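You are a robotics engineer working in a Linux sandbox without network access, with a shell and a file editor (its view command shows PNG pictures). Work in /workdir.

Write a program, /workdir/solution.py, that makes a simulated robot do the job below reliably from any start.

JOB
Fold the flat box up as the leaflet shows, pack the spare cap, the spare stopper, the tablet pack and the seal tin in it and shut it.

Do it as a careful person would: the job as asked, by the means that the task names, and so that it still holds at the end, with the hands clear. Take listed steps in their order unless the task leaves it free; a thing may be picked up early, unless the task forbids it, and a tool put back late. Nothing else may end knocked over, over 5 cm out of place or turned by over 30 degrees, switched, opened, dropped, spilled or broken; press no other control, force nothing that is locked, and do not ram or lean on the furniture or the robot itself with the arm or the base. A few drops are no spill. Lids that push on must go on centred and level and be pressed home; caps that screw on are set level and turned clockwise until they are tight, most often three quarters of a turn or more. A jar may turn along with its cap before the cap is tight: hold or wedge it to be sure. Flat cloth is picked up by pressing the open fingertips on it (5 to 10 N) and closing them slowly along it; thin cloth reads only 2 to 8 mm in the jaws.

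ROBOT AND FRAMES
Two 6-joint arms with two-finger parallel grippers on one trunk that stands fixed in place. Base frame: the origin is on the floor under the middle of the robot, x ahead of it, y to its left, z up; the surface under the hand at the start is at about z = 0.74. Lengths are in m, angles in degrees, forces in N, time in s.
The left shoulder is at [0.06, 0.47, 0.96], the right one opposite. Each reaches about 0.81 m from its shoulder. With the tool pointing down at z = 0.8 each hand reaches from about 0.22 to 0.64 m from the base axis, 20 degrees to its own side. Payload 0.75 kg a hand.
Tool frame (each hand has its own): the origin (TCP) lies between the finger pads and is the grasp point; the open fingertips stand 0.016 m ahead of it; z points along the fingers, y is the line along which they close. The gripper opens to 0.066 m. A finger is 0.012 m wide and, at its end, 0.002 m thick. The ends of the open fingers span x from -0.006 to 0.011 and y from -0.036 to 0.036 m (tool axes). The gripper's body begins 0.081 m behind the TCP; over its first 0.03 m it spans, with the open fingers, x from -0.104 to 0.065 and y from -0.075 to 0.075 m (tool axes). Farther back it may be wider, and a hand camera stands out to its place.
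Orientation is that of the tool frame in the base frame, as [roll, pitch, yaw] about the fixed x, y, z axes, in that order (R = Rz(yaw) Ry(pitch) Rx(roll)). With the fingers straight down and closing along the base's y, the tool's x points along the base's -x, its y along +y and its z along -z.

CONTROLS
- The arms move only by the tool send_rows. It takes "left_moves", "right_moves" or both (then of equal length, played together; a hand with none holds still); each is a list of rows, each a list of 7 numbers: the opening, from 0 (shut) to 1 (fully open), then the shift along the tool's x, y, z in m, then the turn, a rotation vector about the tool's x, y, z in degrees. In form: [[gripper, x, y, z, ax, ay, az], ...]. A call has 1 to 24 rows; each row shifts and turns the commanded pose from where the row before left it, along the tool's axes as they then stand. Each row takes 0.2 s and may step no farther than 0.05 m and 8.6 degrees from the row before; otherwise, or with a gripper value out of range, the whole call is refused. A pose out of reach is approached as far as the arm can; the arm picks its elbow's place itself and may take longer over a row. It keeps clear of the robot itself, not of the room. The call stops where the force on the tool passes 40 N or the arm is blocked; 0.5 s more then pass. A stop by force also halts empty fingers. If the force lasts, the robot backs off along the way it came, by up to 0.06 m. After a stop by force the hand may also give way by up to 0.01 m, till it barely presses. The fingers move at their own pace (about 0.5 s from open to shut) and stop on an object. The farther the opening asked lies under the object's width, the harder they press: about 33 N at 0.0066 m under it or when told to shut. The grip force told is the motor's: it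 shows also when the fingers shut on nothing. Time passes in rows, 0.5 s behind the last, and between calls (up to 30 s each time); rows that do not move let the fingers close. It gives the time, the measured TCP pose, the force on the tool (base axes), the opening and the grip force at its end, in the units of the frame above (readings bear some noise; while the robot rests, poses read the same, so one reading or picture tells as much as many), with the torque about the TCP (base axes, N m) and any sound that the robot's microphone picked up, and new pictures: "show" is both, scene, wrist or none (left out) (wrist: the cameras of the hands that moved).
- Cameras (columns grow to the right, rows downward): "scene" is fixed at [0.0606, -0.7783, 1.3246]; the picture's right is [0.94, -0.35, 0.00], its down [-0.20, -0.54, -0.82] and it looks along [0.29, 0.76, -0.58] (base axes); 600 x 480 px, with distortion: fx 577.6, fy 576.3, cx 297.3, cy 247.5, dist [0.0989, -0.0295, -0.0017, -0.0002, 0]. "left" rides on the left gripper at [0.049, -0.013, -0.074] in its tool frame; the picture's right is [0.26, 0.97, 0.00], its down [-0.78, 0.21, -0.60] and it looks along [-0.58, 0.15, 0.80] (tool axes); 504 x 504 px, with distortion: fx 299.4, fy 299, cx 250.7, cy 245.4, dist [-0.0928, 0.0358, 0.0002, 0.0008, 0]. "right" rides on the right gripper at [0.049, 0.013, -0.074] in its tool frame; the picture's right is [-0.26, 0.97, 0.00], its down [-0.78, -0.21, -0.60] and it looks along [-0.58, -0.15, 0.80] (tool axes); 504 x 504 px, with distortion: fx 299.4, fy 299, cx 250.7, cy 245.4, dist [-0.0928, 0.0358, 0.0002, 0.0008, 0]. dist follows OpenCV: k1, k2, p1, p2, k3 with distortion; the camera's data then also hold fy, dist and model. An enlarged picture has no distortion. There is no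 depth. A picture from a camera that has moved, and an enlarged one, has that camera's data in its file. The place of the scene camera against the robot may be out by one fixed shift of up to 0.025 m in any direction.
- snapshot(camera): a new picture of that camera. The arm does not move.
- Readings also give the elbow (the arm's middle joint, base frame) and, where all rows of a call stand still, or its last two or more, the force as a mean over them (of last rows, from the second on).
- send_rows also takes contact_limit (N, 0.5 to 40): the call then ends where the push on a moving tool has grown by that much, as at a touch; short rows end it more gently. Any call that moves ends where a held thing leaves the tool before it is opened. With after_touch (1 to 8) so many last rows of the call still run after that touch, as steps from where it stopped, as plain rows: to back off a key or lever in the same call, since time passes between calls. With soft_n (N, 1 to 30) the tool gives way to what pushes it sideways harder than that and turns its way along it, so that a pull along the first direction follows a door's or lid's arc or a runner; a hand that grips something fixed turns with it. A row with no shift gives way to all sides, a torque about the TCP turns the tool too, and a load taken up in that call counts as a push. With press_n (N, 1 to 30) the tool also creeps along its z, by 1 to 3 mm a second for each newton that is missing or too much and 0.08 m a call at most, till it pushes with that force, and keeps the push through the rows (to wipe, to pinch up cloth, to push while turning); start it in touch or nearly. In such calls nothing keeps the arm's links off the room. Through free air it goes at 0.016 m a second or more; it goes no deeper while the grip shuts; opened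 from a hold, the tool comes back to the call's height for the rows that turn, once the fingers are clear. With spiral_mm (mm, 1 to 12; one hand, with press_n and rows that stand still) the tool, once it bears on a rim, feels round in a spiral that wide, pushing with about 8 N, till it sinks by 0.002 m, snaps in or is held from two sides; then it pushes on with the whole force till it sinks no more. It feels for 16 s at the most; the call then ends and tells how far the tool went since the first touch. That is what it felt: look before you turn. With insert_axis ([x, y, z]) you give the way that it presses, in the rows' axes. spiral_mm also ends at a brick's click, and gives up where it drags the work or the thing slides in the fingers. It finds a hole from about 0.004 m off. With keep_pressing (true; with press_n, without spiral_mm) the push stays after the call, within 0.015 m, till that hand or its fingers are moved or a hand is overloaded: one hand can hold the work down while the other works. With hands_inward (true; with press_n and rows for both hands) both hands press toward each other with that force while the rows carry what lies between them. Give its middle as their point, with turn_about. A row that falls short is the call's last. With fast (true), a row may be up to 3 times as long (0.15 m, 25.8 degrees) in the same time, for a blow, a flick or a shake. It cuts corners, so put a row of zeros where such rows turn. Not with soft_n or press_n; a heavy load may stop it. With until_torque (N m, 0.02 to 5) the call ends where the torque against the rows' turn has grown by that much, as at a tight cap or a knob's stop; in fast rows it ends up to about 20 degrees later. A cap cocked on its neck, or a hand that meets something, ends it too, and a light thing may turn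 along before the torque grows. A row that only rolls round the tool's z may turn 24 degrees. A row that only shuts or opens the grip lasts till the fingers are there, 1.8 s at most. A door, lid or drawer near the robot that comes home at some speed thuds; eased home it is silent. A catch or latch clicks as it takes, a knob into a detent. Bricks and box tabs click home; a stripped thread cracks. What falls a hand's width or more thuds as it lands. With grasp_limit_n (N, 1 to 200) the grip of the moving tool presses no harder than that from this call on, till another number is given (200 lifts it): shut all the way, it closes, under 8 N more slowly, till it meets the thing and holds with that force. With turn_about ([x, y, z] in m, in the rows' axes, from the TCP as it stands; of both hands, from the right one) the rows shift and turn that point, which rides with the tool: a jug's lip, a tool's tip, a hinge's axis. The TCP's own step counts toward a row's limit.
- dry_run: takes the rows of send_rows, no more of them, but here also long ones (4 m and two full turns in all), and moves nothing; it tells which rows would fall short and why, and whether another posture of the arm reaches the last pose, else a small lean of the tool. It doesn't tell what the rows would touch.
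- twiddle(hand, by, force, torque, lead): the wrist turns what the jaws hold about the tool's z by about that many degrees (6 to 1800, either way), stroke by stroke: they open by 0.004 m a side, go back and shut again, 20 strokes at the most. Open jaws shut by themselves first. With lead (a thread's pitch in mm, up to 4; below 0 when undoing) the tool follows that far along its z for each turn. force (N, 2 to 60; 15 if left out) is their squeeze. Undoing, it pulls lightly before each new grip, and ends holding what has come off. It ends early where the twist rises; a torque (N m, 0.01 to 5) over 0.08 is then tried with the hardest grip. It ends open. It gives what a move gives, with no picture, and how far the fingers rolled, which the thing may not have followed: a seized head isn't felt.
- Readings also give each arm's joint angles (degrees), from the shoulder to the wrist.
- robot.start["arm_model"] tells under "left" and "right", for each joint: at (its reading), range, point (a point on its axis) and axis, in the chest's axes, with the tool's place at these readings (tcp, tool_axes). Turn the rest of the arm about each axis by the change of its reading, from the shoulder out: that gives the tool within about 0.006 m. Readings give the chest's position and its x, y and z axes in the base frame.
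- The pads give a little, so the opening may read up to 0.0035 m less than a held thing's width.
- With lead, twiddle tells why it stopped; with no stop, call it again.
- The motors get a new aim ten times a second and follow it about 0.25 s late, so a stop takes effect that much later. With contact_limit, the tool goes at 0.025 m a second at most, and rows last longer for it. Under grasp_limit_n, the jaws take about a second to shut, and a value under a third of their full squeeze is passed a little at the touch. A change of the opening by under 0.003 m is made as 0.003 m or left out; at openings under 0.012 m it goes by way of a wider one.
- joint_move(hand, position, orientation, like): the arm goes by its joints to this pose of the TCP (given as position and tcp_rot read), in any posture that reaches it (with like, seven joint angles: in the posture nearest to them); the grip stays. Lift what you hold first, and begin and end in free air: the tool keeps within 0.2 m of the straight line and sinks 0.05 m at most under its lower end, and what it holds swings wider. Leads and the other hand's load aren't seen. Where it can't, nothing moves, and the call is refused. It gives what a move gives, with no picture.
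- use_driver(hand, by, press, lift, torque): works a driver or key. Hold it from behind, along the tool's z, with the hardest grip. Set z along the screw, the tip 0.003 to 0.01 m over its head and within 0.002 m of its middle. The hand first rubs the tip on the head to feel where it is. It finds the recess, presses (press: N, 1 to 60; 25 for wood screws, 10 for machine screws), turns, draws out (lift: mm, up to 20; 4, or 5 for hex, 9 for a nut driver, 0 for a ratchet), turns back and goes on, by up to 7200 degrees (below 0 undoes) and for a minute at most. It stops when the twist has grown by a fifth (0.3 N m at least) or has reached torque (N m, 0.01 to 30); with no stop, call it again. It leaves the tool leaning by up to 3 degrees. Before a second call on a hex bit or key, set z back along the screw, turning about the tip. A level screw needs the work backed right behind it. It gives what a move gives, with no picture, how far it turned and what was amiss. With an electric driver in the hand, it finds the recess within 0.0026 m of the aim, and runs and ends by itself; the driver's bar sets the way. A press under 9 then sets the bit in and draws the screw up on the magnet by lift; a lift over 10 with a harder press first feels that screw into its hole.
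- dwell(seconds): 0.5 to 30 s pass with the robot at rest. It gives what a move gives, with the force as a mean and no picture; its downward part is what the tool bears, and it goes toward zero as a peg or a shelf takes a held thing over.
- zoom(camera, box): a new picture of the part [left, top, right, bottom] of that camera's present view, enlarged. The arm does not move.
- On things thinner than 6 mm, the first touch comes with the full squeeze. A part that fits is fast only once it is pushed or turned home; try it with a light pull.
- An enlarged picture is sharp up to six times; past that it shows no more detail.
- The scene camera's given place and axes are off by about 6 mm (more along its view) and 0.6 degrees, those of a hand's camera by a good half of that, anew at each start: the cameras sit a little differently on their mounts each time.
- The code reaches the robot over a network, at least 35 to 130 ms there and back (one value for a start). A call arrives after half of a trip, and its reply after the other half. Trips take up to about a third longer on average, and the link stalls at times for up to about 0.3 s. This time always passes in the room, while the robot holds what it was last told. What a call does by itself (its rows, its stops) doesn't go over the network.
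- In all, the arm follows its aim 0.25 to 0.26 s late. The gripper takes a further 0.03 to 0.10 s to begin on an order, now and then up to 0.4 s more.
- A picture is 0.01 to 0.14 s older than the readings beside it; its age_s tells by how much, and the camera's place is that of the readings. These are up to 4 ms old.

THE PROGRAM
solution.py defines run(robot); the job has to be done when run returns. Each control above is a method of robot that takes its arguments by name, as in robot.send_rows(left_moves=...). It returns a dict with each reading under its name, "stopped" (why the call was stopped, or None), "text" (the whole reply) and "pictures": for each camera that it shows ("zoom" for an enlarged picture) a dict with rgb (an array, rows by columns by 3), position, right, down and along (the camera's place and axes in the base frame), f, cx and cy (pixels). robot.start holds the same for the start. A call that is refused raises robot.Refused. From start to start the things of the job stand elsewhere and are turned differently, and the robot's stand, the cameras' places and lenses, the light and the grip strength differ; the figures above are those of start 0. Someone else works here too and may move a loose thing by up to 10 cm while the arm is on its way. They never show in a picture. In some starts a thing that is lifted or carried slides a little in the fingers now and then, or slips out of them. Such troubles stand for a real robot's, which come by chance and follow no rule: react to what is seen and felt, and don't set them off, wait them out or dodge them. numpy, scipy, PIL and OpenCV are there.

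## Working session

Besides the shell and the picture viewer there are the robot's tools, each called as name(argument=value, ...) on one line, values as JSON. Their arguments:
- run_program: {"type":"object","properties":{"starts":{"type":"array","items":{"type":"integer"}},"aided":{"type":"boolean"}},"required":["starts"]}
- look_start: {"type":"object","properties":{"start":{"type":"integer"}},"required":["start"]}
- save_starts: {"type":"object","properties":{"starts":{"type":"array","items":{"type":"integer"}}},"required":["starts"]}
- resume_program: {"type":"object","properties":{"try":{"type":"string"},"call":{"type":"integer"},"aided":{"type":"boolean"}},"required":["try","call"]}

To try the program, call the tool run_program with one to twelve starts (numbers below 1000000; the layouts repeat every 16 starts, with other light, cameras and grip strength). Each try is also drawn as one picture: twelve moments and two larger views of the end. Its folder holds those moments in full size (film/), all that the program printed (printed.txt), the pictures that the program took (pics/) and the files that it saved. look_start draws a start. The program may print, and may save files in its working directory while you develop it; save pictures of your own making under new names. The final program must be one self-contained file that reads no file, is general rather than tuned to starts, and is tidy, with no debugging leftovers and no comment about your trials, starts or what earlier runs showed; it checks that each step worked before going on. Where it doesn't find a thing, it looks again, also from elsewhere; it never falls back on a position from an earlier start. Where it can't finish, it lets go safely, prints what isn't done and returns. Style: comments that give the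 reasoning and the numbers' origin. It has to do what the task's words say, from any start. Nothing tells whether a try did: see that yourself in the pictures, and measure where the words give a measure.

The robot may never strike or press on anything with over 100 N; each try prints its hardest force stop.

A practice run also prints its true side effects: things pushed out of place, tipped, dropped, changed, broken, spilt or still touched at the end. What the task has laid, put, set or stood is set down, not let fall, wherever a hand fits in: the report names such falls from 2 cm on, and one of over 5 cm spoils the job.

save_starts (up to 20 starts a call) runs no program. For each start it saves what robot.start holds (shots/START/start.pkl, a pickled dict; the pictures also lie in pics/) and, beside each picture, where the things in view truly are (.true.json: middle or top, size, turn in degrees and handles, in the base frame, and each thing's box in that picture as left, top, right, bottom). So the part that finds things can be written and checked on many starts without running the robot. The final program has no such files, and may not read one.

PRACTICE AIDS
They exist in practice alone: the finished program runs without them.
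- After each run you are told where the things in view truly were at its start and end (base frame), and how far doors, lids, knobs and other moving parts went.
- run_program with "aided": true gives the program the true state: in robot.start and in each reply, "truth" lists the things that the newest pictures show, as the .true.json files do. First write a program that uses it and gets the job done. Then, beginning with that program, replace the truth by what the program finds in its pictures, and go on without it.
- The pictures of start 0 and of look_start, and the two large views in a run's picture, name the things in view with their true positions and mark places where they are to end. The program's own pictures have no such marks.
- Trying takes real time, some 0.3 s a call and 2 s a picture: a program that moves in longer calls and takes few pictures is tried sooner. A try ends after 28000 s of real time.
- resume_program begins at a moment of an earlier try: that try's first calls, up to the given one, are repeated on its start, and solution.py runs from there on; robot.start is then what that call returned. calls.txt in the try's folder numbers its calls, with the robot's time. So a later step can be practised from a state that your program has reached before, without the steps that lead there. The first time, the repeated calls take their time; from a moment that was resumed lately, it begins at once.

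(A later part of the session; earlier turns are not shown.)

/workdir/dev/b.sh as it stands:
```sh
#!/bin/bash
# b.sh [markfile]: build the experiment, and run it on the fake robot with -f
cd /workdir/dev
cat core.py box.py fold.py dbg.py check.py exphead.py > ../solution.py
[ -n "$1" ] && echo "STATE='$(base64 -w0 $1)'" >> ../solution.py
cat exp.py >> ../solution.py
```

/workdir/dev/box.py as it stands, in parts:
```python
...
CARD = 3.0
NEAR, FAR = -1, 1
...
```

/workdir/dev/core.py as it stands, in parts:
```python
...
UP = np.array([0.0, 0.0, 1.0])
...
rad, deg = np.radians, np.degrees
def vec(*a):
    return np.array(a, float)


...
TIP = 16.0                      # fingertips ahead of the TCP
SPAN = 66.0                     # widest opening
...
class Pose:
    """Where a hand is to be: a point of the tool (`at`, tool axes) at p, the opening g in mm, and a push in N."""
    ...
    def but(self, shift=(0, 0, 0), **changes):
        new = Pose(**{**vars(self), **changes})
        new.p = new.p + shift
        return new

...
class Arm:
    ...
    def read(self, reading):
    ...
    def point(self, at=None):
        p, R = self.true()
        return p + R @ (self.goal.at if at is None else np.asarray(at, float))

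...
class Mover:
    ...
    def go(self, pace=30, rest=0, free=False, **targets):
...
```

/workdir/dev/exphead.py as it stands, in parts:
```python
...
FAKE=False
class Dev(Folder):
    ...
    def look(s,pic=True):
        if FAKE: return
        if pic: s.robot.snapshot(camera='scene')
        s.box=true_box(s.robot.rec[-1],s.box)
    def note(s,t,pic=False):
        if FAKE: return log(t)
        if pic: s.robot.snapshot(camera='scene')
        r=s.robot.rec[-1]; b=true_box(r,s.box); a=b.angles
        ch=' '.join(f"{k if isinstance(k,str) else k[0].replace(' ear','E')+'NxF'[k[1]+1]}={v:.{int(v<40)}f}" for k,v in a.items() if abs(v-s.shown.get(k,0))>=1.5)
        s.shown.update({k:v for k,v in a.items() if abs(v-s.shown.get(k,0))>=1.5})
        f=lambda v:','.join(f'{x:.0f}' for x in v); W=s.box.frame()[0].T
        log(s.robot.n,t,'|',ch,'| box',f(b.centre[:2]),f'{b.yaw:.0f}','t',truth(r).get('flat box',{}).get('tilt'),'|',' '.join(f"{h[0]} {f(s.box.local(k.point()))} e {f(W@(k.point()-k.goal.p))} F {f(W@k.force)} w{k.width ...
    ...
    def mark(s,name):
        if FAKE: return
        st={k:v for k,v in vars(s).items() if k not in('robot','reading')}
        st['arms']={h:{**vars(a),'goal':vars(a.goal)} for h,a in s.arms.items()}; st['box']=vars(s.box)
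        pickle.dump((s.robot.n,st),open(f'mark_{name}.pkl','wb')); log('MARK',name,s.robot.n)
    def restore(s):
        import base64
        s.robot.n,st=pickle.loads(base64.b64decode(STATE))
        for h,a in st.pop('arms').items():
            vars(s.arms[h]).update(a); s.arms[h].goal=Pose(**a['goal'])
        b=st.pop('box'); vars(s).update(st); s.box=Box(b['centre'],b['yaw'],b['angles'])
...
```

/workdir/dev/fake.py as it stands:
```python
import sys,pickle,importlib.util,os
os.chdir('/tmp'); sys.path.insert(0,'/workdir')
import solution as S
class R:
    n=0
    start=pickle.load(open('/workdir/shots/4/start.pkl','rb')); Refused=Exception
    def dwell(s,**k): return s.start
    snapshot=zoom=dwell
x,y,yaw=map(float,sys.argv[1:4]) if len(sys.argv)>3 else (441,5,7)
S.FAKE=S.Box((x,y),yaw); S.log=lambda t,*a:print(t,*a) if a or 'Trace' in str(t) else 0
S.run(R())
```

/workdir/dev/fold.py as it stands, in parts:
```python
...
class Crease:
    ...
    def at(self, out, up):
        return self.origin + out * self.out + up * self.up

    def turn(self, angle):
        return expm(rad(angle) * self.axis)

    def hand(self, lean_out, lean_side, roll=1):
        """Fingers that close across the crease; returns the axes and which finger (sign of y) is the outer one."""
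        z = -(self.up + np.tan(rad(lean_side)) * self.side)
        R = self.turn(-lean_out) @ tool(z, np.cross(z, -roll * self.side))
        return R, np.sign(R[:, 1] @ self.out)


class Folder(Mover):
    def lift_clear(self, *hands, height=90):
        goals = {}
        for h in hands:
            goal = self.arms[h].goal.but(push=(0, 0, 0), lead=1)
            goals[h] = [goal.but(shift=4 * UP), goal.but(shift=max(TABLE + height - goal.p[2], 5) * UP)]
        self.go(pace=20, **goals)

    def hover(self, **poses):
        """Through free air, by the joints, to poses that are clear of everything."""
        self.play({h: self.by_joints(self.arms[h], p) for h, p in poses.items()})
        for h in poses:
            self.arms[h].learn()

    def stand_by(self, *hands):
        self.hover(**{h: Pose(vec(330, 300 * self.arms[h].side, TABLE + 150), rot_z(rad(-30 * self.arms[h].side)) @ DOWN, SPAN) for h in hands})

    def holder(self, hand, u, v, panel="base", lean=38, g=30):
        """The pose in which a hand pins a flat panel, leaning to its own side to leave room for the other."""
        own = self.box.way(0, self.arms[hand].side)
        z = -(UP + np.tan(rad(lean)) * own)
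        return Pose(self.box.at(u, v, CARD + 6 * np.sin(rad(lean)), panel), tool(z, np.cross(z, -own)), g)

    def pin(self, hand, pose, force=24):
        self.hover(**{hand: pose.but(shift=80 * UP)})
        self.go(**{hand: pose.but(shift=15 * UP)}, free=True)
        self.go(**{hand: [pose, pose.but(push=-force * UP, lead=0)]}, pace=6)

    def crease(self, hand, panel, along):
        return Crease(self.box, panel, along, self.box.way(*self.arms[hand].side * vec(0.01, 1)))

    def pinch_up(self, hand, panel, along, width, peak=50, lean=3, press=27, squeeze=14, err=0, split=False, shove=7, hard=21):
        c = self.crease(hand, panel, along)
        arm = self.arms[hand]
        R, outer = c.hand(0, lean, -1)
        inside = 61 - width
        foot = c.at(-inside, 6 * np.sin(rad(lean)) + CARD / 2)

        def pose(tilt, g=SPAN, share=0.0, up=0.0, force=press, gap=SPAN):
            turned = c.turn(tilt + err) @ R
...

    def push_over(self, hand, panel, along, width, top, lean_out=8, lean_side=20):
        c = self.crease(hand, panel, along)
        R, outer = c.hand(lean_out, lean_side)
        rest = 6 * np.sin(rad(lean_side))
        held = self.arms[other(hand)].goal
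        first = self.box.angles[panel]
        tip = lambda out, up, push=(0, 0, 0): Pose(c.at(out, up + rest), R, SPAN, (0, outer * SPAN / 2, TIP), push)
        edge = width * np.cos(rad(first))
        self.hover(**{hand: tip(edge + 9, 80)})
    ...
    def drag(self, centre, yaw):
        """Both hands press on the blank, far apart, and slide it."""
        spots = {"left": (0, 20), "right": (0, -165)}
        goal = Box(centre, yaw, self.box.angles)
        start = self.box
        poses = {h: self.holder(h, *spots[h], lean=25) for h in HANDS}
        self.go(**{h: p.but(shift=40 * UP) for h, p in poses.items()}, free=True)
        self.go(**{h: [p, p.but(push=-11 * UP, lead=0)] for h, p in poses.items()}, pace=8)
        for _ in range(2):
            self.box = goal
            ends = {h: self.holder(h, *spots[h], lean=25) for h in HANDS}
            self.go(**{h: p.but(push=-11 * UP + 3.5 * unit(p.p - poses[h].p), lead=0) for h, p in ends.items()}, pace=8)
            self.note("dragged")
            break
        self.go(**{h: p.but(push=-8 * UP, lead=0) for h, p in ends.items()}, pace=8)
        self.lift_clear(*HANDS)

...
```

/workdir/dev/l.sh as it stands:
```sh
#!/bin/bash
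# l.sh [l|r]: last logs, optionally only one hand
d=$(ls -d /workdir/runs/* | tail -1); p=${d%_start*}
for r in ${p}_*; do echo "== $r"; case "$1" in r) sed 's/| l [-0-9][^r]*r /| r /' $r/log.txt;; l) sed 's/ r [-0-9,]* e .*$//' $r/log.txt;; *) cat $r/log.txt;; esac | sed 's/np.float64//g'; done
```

```bash
cd /workdir/dev
python - <<'E'
s=open('fold.py').read()
i=s.index('    def pinch_up('); j=s.index('    def push_over(')
s=s[:i]+'''    def pinch_up(self, hand, panel, along, width, peak=36, lean=0):
        c = self.crease(hand, panel, along)
        arm = self.arms[hand]
        R, outer = c.hand(0, lean, -1)
        foot = c.at(width - 61, 6 * np.sin(rad(lean)) + CARD / 2)

        def pose(tilt, g=SPAN, share=0.0, up=0.0, press=26, apart=SPAN, shove=0):
            turned = c.turn(tilt) @ R
            return Pose(foot + up * UP + turned[:, 1] * outer * apart * share, turned, g,
                        (0, outer * apart * (share - 0.5), TIP), -press * UP - shove * c.out, press == 0)

        def heights():
            return np.array([arm.point((0, s * outer * arm.width / 2, TIP))[2] for s in (-1, 1)])

        self.hover(**{hand: pose(2, up=80, press=0)})
        self.go(**{hand: pose(2, up=12, press=0)}, pace=20, free=True)
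        self.go(**{hand: [pose(2, press=0), pose(2)]}, pace=5)
        floor = heights()
        self.go(**{hand: pose(-7, share=1, up=4.5, press=22)}, pace=3)
        floor[1] = heights()[1]
        level = deg((floor[1] - floor[0]) / SPAN)
        for _ in range(4):
            self.go(**{hand: pose(level, share=0.2)}, pace=2)
            off = heights() - floor
            if off[0] < 0.25 and off[1] < 0.6:
                break
            level -= deg((off[1] - off[0] - 0.2) / SPAN)
        self.go(**{hand: pose(level, 53, 0.1, apart=61)}, pace=50, grasp_limit_n=14)
        self.note(("squeezed", round(level, 1), _, self.reading[hand + "_finger_force"]))
        inside = arm.width - width
        foot = foot + c.out * ((arm.point((0, -outer * arm.width / 2, TIP)) - foot) @ c.out)

        def bent(a, under, **more):
            reach = vec(inside + width * np.cos(rad(a)), width * np.sin(rad(a)))
            apart = np.hypot(*reach)
            return pose(level + deg(np.arctan2(reach[1], reach[0])), min(apart - under, SPAN), apart=apart, **more)

        self.go(**{hand: [bent(3, 10, shove=3.5), bent(7, 10, shove=7)]}, pace=50)
        self.go(**{hand: [bent(a, 13, shove=7) for a in np.arange(8, peak + 1, 1.75)]}, pace=50, rest=5, grasp_limit_n=21)
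        self.note(("peak", self.reading[hand + "_finger_force"]))
        self.go(**{hand: [bent(peak - 8, 8, press=22), bent(peak - 20, 0, press=14), bent(peak - 24, -7, press=8)]}, pace=4)
        clear = bent(peak - 24, -9, press=0)
        self.go(**{hand: [clear.but(shift=4 * UP), clear.but(shift=70 * UP + 5 * c.out)]}, pace=15)

'''+s[j:]
open('fold.py','w').write(s)
E
cat > exp.py <<'E'
def main(robot):
    m=Dev(robot)
    if not FAKE: m.restore()
    else: m.box=m.box.bent({**{(k,s):88 for k in('side','front ear','back ear') for s in(NEAR,FAR)},'front':90,'top':90,'inner':90}); m.stand_by('left','right')
    m.look(); m.note('start')
    m.hover(left=m.holder('left',0,20,lean=25).but(shift=80*UP),right=m.holder('right',0,-165,lean=25).but(shift=80*UP))
    m.drag((375,50),-3); m.stand_by('left'); m.look(False); m.note('dragged')
    for s in (NEAR,FAR):
        m.pinch_up('right',('wing',s),-198,34.3); m.look(False); m.note('pinched')
        m.pin('left',m.holder('left',-s*25,-135,lean=32))
        m.push_over('right',('wing',s),-198,34.3,170,lean_side=15); m.look(False); m.note('over')
        m.lift_clear('left'); m.stand_by('left')
    m.pinch_up('right','flap',0,34.1); m.look(False); m.note('pinched')
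    m.pin('left',m.holder('left',0,-135,lean=32))
    m.push_over('right','flap',0,34.1,170,lean_out=20,lean_side=0); m.look(False); m.note('over')
    m.lift_clear('left')
    m.stand_by('left','right'); m.note('end',True); m.mark('wings')
E
./b.sh; python fake.py 405 41 6; ./b.sh ../runs/031_start4/mark_latched.pkl
```

```text
   CLEAR drag 464 l front:5(finger) l top:0(finger) l inner:1(finger) l ('front ear', -1):6(finger) l ('front ear', 1):6(finger)
   CLEAR drag 468 l front:5(finger) l top:0(finger) l inner:1(finger) l ('front ear', 1):6(finger) l ('front ear', -1):6(finger)
   CLEAR drag 471 l front:5(finger) l top:0(finger) l inner:1(finger) l ('front ear', -1):6(finger) l ('front ear', 1):6(finger)
   CLEAR lift_clear 354 l front:6(finger) l top:1(finger) l inner:2(finger) l ('front ear', -1):7(finger) l ('front ear', 1):7(finger)
   CLEAR pinch_up 397 r platform:0(rail)
   CLEAR pinch_up 401 r platform:0(rail)
   CLEAR pinch_up 406 r platform:6(rail)
   CLEAR pinch_up 416 r platform:9(rail)
   CLEAR pin 372 hands:16(rail-d405)
   CLEAR pin 374 l ('back ear', 1):6(finger)
   CLEAR push_over 431 l ('back ear', 1):6(finger)
   CLEAR push_over 432 l ('back ear', 1):6(finger) r platform:0(rail) right wrist:14
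   CLEAR play 443 l ('back ear', 1):6(finger) r platform:0(rail) right wrist:13
   CLEAR play 443 l ('back ear', 1):6(finger) r platform:0(rail) right wrist:13
   CLEAR play 443 l ('back ear', 1):6(finger)
   CLEAR play 443 l ('back ear', 1):6(finger)
   CLEAR lift_clear 354 l ('back ear', 1):6(finger)
   CLEAR lift_clear 354 l ('back ear', 1):6(finger)
   CLEAR pin 372 hands:13(rail-d405)
   CLEAR pin 374 l ('back ear', -1):6(finger)
   CLEAR push_over 431 l ('back ear', -1):6(finger)
   CLEAR push_over 432 l ('back ear', -1):6(finger)
   CLEAR play 443 l ('back ear', -1):6(finger)
   CLEAR play 443 l ('back ear', -1):6(finger)
   CLEAR play 443 l ('back ear', -1):6(finger)
   CLEAR play 443 l ('back ear', -1):6(finger)
   CLEAR lift_clear 354 l ('back ear', -1):6(finger)
   CLEAR lift_clear 354 l ('back ear', -1):6(finger)
   CLEAR pin 374 l ('back ear', -1):6(finger) l ('back ear', 1):6(finger)
   CLEAR push_over 431 l ('back ear', -1):6(finger) l ('back ear', 1):6(finger)
```

```bash
cd /workdir/dev; sed -i 's/spots = {"left": (0, 20), "right": (0, -165)}/spots = {"left": (0, -8), "right": (0, -185)}/; s/self.holder(h, \*spots\[h\], lean=25)/self.holder(h, *spots[h], lean=20)/g' fold.py
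cat > exp.py <<'E'
def main(robot):
    m=Dev(robot)
    if not FAKE: m.restore()
    else: m.box=m.box.bent({**{(k,s):88 for k in('side','front ear','back ear') for s in(NEAR,FAR)},'front':90,'top':90,'inner':90}); m.stand_by('left','right')
    m.look(); m.note('start')
    for s in (NEAR,FAR):
        if s==FAR:
            m.hover(left=m.holder('left',0,-8,lean=20).but(shift=80*UP),right=m.holder('right',0,-185,lean=20).but(shift=80*UP))
            m.drag((375,30),2); m.stand_by('left'); m.look(False); m.note('dragged')
        m.pinch_up('right',('wing',s),-198,34.3); m.look(False); m.note('pinched')
        m.pin('left',m.holder('left',-s*10,-140,lean=28))
        m.push_over('right',('wing',s),-198,34.3,170,lean_side=15); m.look(False); m.note('over')
        m.lift_clear('left'); m.stand_by('left')
    m.mark('wings')
    m.pinch_up('right','flap',0,34.1); m.look(False); m.note('pinched')
    m.pin('left',m.holder('left',0,-140,lean=28))
    m.push_over('right','flap',0,34.1,170,lean_out=20,lean_side=0); m.look(False); m.note('over')
    m.lift_clear('left')
    m.stand_by('left','right'); m.note('end',True); m.mark('flap')
E
./b.sh; python fake.py 405 41 6; ./b.sh ../runs/031_start4/mark_latched.pkl
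```

```text
   CLEAR pin 372 hands:1(rail-d405)
```

resume_program(try="runs/031_start4", call=152, aided=true)

```text
start 4: the program ran to its end; ended at 379 s after 12 calls; force stops 0; side effects: none; picture: runs/039_start4/film.png
truly, at the start (base frame, m): flat box middle [0.441, 0.005, 0.741], turned -173.0 degrees; spare cap middle [0.39, 0.353, 0.752], turned 129.0 degrees; flat box inside top [0.442, 0.003, 0.743], turned -173.0 degrees; spare stopper middle [0.501, 0.221, 0.753], turned 144.0 degrees; tablet pack middle [0.339, -0.312, 0.75], turned -94.0 degrees; seal tin middle [0.435, -0.375, 0.749], turned -31.0 degrees; flat box wall top middle [0.426, 0.125, 0.741], turned to -0.0 degrees (shut 90.0, open 0.0); flat box inner wall middle [0.423, 0.149, 0.741], turned to 0.0 degrees (shut 90.0, open 0.0); flat box front wall middle [0.429, 0.1, 0.741], turned to -0.0 degrees (shut 90.0, open 0.0); flat box right front ear middle [0.317, 0.088, 0.741], turned to -0.0 degrees (shut 90.0, open 0.0); flat box right back ear middle [0.341, -0.103, 0.741], turned to 0.0 degrees (shut 90.0, open 0.0); flat box left front ear middle [0.541, 0.116, 0.741], turned to -0.0 degrees (shut 90.0, open 0.0); flat box right side middle [0.329, -0.009, 0.741], turned to 0.0 degrees (shut 90.0, open 0.0); flat box right lid wing middle [0.363, -0.195, 0.741], turned to 0.0 degrees (shut 90.0, open 0.0); flat box back wall middle [0.453, -0.09, 0.741], turned to -0.0 degrees (shut 90.0, open 0.0); flat box left side middle [0.554, 0.019, 0.741], turned to 0.0 degrees (shut 90.0, open 0.0)
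truly, at the end (base frame, m): flat box middle [0.409, 0.044, 0.742], turned -173.0 degrees; spare cap middle [0.39, 0.353, 0.752], turned 129.0 degrees; flat box inside top [0.41, 0.042, 0.743], turned -173.0 degrees; spare stopper middle [0.481, 0.42, 0.753], turned 143.0 degrees; seal tin middle [0.435, -0.375, 0.749], turned -31.0 degrees; flat box right lid wing middle [0.33, -0.156, 0.744], turned to 10.5 degrees (shut 90.0, open 0.0); flat box back wall middle [0.421, -0.051, 0.742], turned to -0.0 degrees (shut 90.0, open 0.0); flat box lid middle [0.432, -0.141, 0.741], turned to 0.0 degrees (shut 90.0, open 0.0); flat box left back ear middle [0.485, -0.021, 0.763], turned to 82.1 degrees (shut 90.0, open 0.0); flat box right back ear middle [0.351, -0.036, 0.763], turned to 87.3 degrees (shut 90.0, open 0.0); flat box left lid wing middle [0.534, -0.131, 0.742], turned to 0.1 degrees (shut 90.0, open 0.0); flat box lid flap middle [0.442, -0.226, 0.742], turned to 0.1 degrees (shut 90.0, open 0.0); flat box left side middle [0.501, 0.055, 0.763], turned to 88.9 degrees (shut 90.0, open 0.0); flat box right side middle [0.318, 0.033, 0.763], turned to 88.9 degrees (shut 90.0, open 0.0); flat box wall top middle [0.401, 0.114, 0.785], turned to 83.3 degrees (shut 90.0, open 0.0); flat box inner wall middle [0.401, 0.111, 0.764], turned to 95.7 degrees (shut 90.0, open 0.0)
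truly, parts that move: flat box wall top turns from 90 (shut) to 0 (open) degrees: -0 at the start, -0 to 83.3 on the way, 83.3 at the end; flat box inner wall turns from 90 (shut) to 0 (open) degrees: 0 at the start, 0 to 95.7 on the way, 95.7 at the end; flat box front wall turns from 90 (shut) to 0 (open) degrees: -0 at the start, -0 to 89.3 on the way, 89.3 at the end; flat box right front ear turns from 90 (shut) to 0 (open) degrees: -0 at the start, -0 to -0 on the way, -0 at the end; flat box right back ear turns from 90 (shut) to 0 (open) degrees: 0 at the start, 0 to 87.3 on the way, 87.3 at the end; flat box left front ear turns from 90 (shut) to 0 (open) degrees: -0 at the start, -0 to -0 on the way, -0 at the end; flat box right side turns from 90 (shut) to 0 (open) degrees: 0 at the start, 0 to 88.9 on the way, 88.9 at the end; flat box right lid wing turns from 90 (shut) to 0 (open) degrees: 0 at the start, 0 to 10.5 on the way, 10.5 at the end
```

```bash
cd /workdir/dev; ./l.sh
```

```text
== /workdir/runs/039_start4
153 start | frontEF=84 | box 405,41 6 t 0 | l -44,266,151 e 4,0,1 F 6,-6,-0 w66 r -106,-328,151 e 5,3,1 F 7,4,-2 w66
159 ('squeezed', (-2.1), 0, 13.5) |  | box 404,41 6 t 0 | l -45,267,151 e 2,2,1 F 4,-3,-2 w66 r -67,-199,2 e -1,-1,-1 F -2,-1,21 w58
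161 ('peak', 0.3) | wingN=10.5 | box 407,42 7 t 0 | l -45,267,151 e 2,2,1 F 3,-3,-1 w66 r -57,-198,1 e 6,-0,-2 F -9,-2,20 w40
163 pinched |  | box 409,44 7 t 0 | l -45,266,151 e 2,2,1 F 3,-3,-2 w66 r -74,-200,73 e 2,-0,-0 F 0,-1,-7 w65
Traceback (most recent call last):
  File "solution.py", line 695, in run
    try: main(robot)
         ~~~~^^^^^^^
  File "solution.py", line 764, in main
    m.pin('left',m.holder('left',-s*10,-140,lean=28))
    ~~~~~^^^^^^^^^^^^^^^^^^^^^^^^^^^^^^^^^^^^^^^^^^^^
  File "solution.py", line 373, in pin
    self.go(**{hand: pose.but(shift=15 * UP)}, free=True)
    ~~~~~~~^^^^^^^^^^^^^^^^^^^^^^^^^^^^^^^^^^^^^^^^^^^^^^
  File "solution.py", line 263, in go
    paths = {h: self.straight(self.arms[h], t if isinstance(t, list) else [t], pace) for h, t in targets.items()}
                ~~~~~~~~~~~~~^^^^^^^^^^^^^^^^^^^^^^^^^^^^^^^^^^^^^^^^^^^^^^^^^^^^^^^
  File "solution.py", line 216, in straight
    raise Trouble(f"the {arm.name} arm does not reach {step.p.round()} {deg(q).round()}")
<run_path>.Trouble: the left arm does not reach [436. -94. 761.] [ -53.   67.   36.  -14.   54. -142.]
```

```bash
cd /workdir/dev; cat > exp.py <<'E'
def main(robot):
    m=Dev(robot)
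    if not FAKE: m.restore()
    else: m.box=m.box.bent({**{(k,s):88 for k in('side','front ear','back ear') for s in(NEAR,FAR)},'front':90,'top':90,'inner':90}); m.stand_by('left','right')
    m.look(); m.note('start')
    for s,to in ((NEAR,(410,95)),(FAR,(365,85))):
        m.hover(left=m.holder('left',0,-8,lean=20).but(shift=80*UP),right=m.holder('right',0,-185,lean=20).but(shift=80*UP))
        m.drag(to,0); m.stand_by('left'); m.look(False); m.note('dragged')
        m.pinch_up('right',('wing',s),-198,34.3,peak=30,lean=8*(s==FAR)); m.look(False); m.note('pinched'); m.stand_by('right')
        m.pin('left',m.holder('left',-s*10,-140,lean=28))
        m.push_over('right',('wing',s),-198,34.3,170,lean_side=20); m.look(False); m.note('over')
        m.lift_clear('left'); m.stand_by('left')
    m.mark('wings')
    m.pinch_up('right','flap',0,34.1,peak=30); m.look(False); m.note('pinched')
    m.pin('left',m.holder('left',0,-140,lean=28))
    m.push_over('right','flap',0,34.1,170,lean_out=20,lean_side=0); m.look(False); m.note('over')
    m.lift_clear('left')
    m.stand_by('left','right'); m.note('end',True); m.mark('flap')
E
./b.sh; python fake.py 405 41 6; ./b.sh ../runs/031_start4/mark_latched.pkl
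```

```text
   CLEAR play 443 right wrist:15
   CLEAR play 443 right wrist:15
   CLEAR play 443 hands:17(cam-cam)
   CLEAR play 443 hands:17(cam-cam)
   CLEAR play 443 hands:17(cam-cam)
   CLEAR play 443 hands:17(cam-cam)
```

resume_program(try="runs/031_start4", call=152, aided=true)

```text
start 4: the program ran to its end; ended at 553 s after 79 calls; force stops 0; side effects: sp box lid is still touched; picture: runs/040_start4/film.png
truly, at the start (base frame, m): flat box middle [0.441, 0.005, 0.741], turned -173.0 degrees; spare cap middle [0.39, 0.353, 0.752], turned 129.0 degrees; flat box inside top [0.442, 0.003, 0.743], turned -173.0 degrees; spare stopper middle [0.501, 0.221, 0.753], turned 144.0 degrees; tablet pack middle [0.339, -0.312, 0.75], turned -94.0 degrees; seal tin middle [0.435, -0.375, 0.749], turned -31.0 degrees; flat box wall top middle [0.426, 0.125, 0.741], turned to -0.0 degrees (shut 90.0, open 0.0); flat box inner wall middle [0.423, 0.149, 0.741], turned to 0.0 degrees (shut 90.0, open 0.0); flat box front wall middle [0.429, 0.1, 0.741], turned to -0.0 degrees (shut 90.0, open 0.0); flat box right front ear middle [0.317, 0.088, 0.741], turned to -0.0 degrees (shut 90.0, open 0.0); flat box right back ear middle [0.341, -0.103, 0.741], turned to 0.0 degrees (shut 90.0, open 0.0); flat box left front ear middle [0.541, 0.116, 0.741], turned to -0.0 degrees (shut 90.0, open 0.0); flat box right side middle [0.329, -0.009, 0.741], turned to 0.0 degrees (shut 90.0, open 0.0); flat box right lid wing middle [0.363, -0.195, 0.741], turned to 0.0 degrees (shut 90.0, open 0.0); flat box back wall middle [0.453, -0.09, 0.741], turned to -0.0 degrees (shut 90.0, open 0.0); flat box left side middle [0.554, 0.019, 0.741], turned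 to 0.0 degrees (shut 90.0, open 0.0)
truly, at the end (base frame, m): flat box middle [0.375, 0.086, 0.741], turned -179.0 degrees; spare cap middle [0.39, 0.353, 0.752], turned 129.0 degrees; flat box inside top [0.375, 0.084, 0.743], turned -179.0 degrees; spare stopper middle [0.481, 0.42, 0.753], turned 143.0 degrees; seal tin middle [0.435, -0.375, 0.749], turned -31.0 degrees; flat box back wall middle [0.377, -0.01, 0.741], turned to -0.0 degrees (shut 90.0, open 0.0); flat box lid middle [0.378, -0.1, 0.741], turned to 0.0 degrees (shut 90.0, open 0.0); flat box right back ear middle [0.309, 0.013, 0.763], turned to 87.3 degrees (shut 90.0, open 0.0); flat box left back ear middle [0.444, 0.013, 0.763], turned to 82.0 degrees (shut 90.0, open 0.0); flat box right lid wing middle [0.292, -0.104, 0.758], turned to 94.4 degrees (shut 90.0, open 0.0); flat box lid flap middle [0.379, -0.186, 0.745], turned to 11.2 degrees (shut 90.0, open 0.0); flat box left lid wing middle [0.462, -0.102, 0.757], turned to 100.7 degrees (shut 90.0, open 0.0); flat box right side middle [0.283, 0.085, 0.763], turned to 88.8 degrees (shut 90.0, open 0.0); flat box left side middle [0.467, 0.088, 0.763], turned to 88.8 degrees (shut 90.0, open 0.0); flat box inner wall middle [0.374, 0.153, 0.764], turned to 95.7 degrees (shut 90.0, open 0.0); flat box wall top middle [0.374, 0.157, 0.785], turned to 83.3 degrees (shut 90.0, open 0.0)
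truly, parts that move: flat box wall top turns from 90 (shut) to 0 (open) degrees: -0 at the start, -0 to 83.3 on the way, 83.3 at the end; flat box inner wall turns from 90 (shut) to 0 (open) degrees: 0 at the start, 0 to 95.7 on the way, 95.7 at the end; flat box front wall turns from 90 (shut) to 0 (open) degrees: -0 at the start, -0 to 89.3 on the way, 89.3 at the end; flat box right front ear turns from 90 (shut) to 0 (open) degrees: -0 at the start, -0 to -0 on the way, -0 at the end; flat box right back ear turns from 90 (shut) to 0 (open) degrees: 0 at the start, 0 to 87.3 on the way, 87.3 at the end; flat box left front ear turns from 90 (shut) to 0 (open) degrees: -0 at the start, -0 to -0 on the way, -0 at the end; flat box right side turns from 90 (shut) to 0 (open) degrees: 0 at the start, 0 to 88.9 on the way, 88.8 at the end; flat box right lid wing turns from 90 (shut) to 0 (open) degrees: 0 at the start, 0 to 162.5 on the way, 94.4 at the end
```

```bash
cd /workdir/dev; ./l.sh
```

```text
== /workdir/runs/040_start4
153 start | frontEF=84 | box 405,41 6 t 0 | l -44,266,151 e 4,0,1 F 6,-6,-0 w66 r -106,-328,151 e 5,3,1 F 7,4,-2 w66
157 dragged |  | box 407,86 2 t 0 | l -5,-11,3 e -5,-3,-2 F 4,-10,9 w30 r -3,-189,3 e -3,-4,-2 F -3,-8,9 w30
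160 dragged |  | box 407,87 2 t 0 | l -67,216,150 e 2,1,-0 F 7,-6,-2 w66 r -3,-177,91 e -0,0,1 F 2,1,-5 w30
166 ('squeezed', (-2.0), 0, 7.5) |  | box 406,86 2 t 0 | l -69,218,150 e 1,2,-0 F 3,-3,-3 w66 r -67,-199,2 e -1,-1,-1 F -3,-5,24 w56
168 ('peak', 16.4) | wingN=30.0 | box 406,86 2 t 0 | l -69,218,150 e 1,2,0 F 3,-2,-2 w66 r -63,-199,3 e 1,-1,-0 F -15,-9,28 w53
170 pinched | wingN=11.6 | box 412,90 3 t 0 | l -70,217,150 e 1,3,0 F 2,-2,-2 w66 r -76,-200,71 e 1,-0,-2 F 1,-1,-6 w65
177 edge |  | box 412,90 3 t 0 | l 6,-139,4 e -4,1,-2 F 4,-0,21 w29 r -119,-198,5 e 3,-0,0 F -13,-7,4 w66
178 60 | wingN=46 | box 412,90 3 t 0 | l 6,-138,4 e -4,2,-2 F 1,2,23 w29 r -109,-198,23 e -4,-0,-2 F -7,-3,-7 w66
179 top | wingN=161 | box 412,90 3 t 0 | l 6,-138,4 e -4,2,-2 F -2,3,24 w29 r -63,-196,10 e 1,2,1 F -2,-1,8 w65
180 held |  | box 412,90 3 t 0 | l 6,-138,4 e -4,2,-2 F -2,3,24 w29 r -63,-196,10 e 1,2,1 F -2,-1,8 w65
182 over | wingN=94 | box 412,90 3 t 0 | l 6,-138,4 e -4,2,-2 F -5,5,23 w29 r -90,-198,90 e -0,0,0 F 1,0,-5 w65
188 dragged |  | box 378,87 1 t 0 | l 5,-3,3 e 5,5,-2 F 10,-4,8 w29 r 5,-190,3 e 5,-5,-2 F 9,3,9 w30
191 dragged |  | box 376,86 1 t 0 | l -41,214,151 e 1,-0,1 F 7,-5,-2 w64 r -14,-186,90 e 0,-1,0 F 1,1,-6 w30
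198 ('squeezed', (-2.6), 0, 13.5) |  | box 376,85 1 t 0 | l -42,216,151 e -0,1,1 F 3,-3,-2 w64 r 68,-200,2 e 2,-2,-1 F 7,5,26 w62
200 ('peak', 16.7) | wingF=29.3 | box 376,85 1 t 0 | l -42,216,152 e -0,1,2 F 1,-1,-2 w64 r 61,-201,3 e -0,-3,-1 F 12,4,29 w59
202 pinched | wingF=10.8 | box 374,85 1 t 0 | l -40,217,152 e -0,2,2 F 2,-2,-1 w64 r 68,-197,69 e -0,-0,-4 F 1,-0,-5 w66
209 edge | wingF=14.3 | box 374,85 1 t 0 | l -13,-138,4 e -3,2,-2 F -3,-3,24 w30 r 122,-198,4 e -0,0,0 F 14,5,-5 w66
210 60 | wingF=60 | box 374,85 1 t 0 | l -13,-138,4 e -3,2,-2 F -5,3,26 w30 r 106,-198,26 e 1,0,2 F 16,7,-3 w66
211 top | wingF=172 | box 374,85 1 t 0 | l -13,-138,4 e -3,2,-2 F -4,3,22 w30 r 61,-198,6 e -3,0,-3 F 1,1,8 w66
212 held |  | box 374,85 1 t 0 | l -13,-138,4 e -3,2,-2 F -4,3,22 w30 r 61,-198,6 e -3,0,-3 F 1,1,8 w66
214 over | wingF=101 | box 374,85 1 t 0 | l -13,-138,4 e -3,2,-2 F 1,0,24 w30 r 88,-197,87 e -1,1,-3 F 0,0,-6 w66
MARK wings 216
222 ('squeezed', (-2.6), 0, 13.8) |  | box 374,83 1 t 0 | l -39,217,150 e 1,2,-0 F 5,-3,-2 w64 r -2,-236,2 e -2,-2,-1 F 0,-0,26 w59
224 ('peak', 16.3) | flap=29.5 | box 374,84 1 t 0 | l -39,218,150 e 1,2,0 F 4,-2,-1 w64 r -2,-231,2 e -2,0,-1 F -7,-15,27 w57
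226 pinched | flap=11.2 | box 375,86 1 t 0 | l -40,217,150 e 1,2,0 F 3,-2,-1 w64 r -3,-237,71 e -2,0,-2 F -0,-0,-6 w66
5, in run
    try: main(robot)
         ~~~~^^^^^^^
  File "solution.py", line 769, in main
    m.push_over('right','flap',0,34.1,170,lean_out=20,lean_side=0); m.look(False); m.note('over')
    ~~~~~~~~~~~^^^^^^^^^^^^^^^^^^^^^^^^^^^^^^^^^^^^^^^^^^^^^^^^^^^
  File "solution.py", line 432, in push_over
    self.go(**{hand: tip(edge + 9, 4)}, pace=15, free=True)
    ~~~~~~~^^^^^^^^^^^^^^^^^^^^^^^^^^^^^^^^^^^^^^^^^^^^^^^^
  File "solution.py", line 263, in go
    paths = {h: self.straight(self.arms[h], t if isinstance(t, list) else [t], pace) for h, t in targets.items()}
                ~~~~~~~~~~~~~^^^^^^^^^^^^^^^^^^^^^^^^^^^^^^^^^^^^^^^^^^^^^^^^^^^^^^^
  File "solution.py", line 216, in straight
    raise Trouble(f"the {arm.name} arm does not reach {step.p.round()} {deg(q).round()}")
<run_path>.Trouble: the right arm does not reach [ 380. -211.  784.] [  35.   23.  112.   26.   37. -171.]
```

```bash
cd /workdir; ls dev; wc -l dev/*.py
```

```text
b.sh
blank_rect.png
box.py
cal.pkl
check.py
core.py
dbg.py
errfit.py
errfit2.py
errfit3.py
exp.py
exphead.py
fake.py
flat.py
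fold.py
geo0.py
ident.py
ident2.py
ident3.py
kin.py
l.sh
lib0.py
log.txt
mont.py
overview.py
plan_view.py
planv.py
plot.py
poses.pkl
rect.py
stiff.py
t1.py
   47 dev/box.py
   55 dev/check.py
  268 dev/core.py
   30 dev/dbg.py
   39 dev/errfit.py
   42 dev/errfit2.py
   24 dev/errfit3.py
   18 dev/exp.py
   61 dev/exphead.py
   11 dev/fake.py
   70 dev/flat.py
  291 dev/fold.py
   20 dev/geo0.py
   21 dev/ident.py
   22 dev/ident2.py
   21 dev/ident3.py
   15 dev/kin.py
   97 dev/lib0.py
   10 dev/mont.py
   18 dev/overview.py
   16 dev/plan_view.py
    7 dev/planv.py
   19 dev/plot.py
   14 dev/rect.py
   28 dev/stiff.py
    8 dev/t1.py
 1272 total
```

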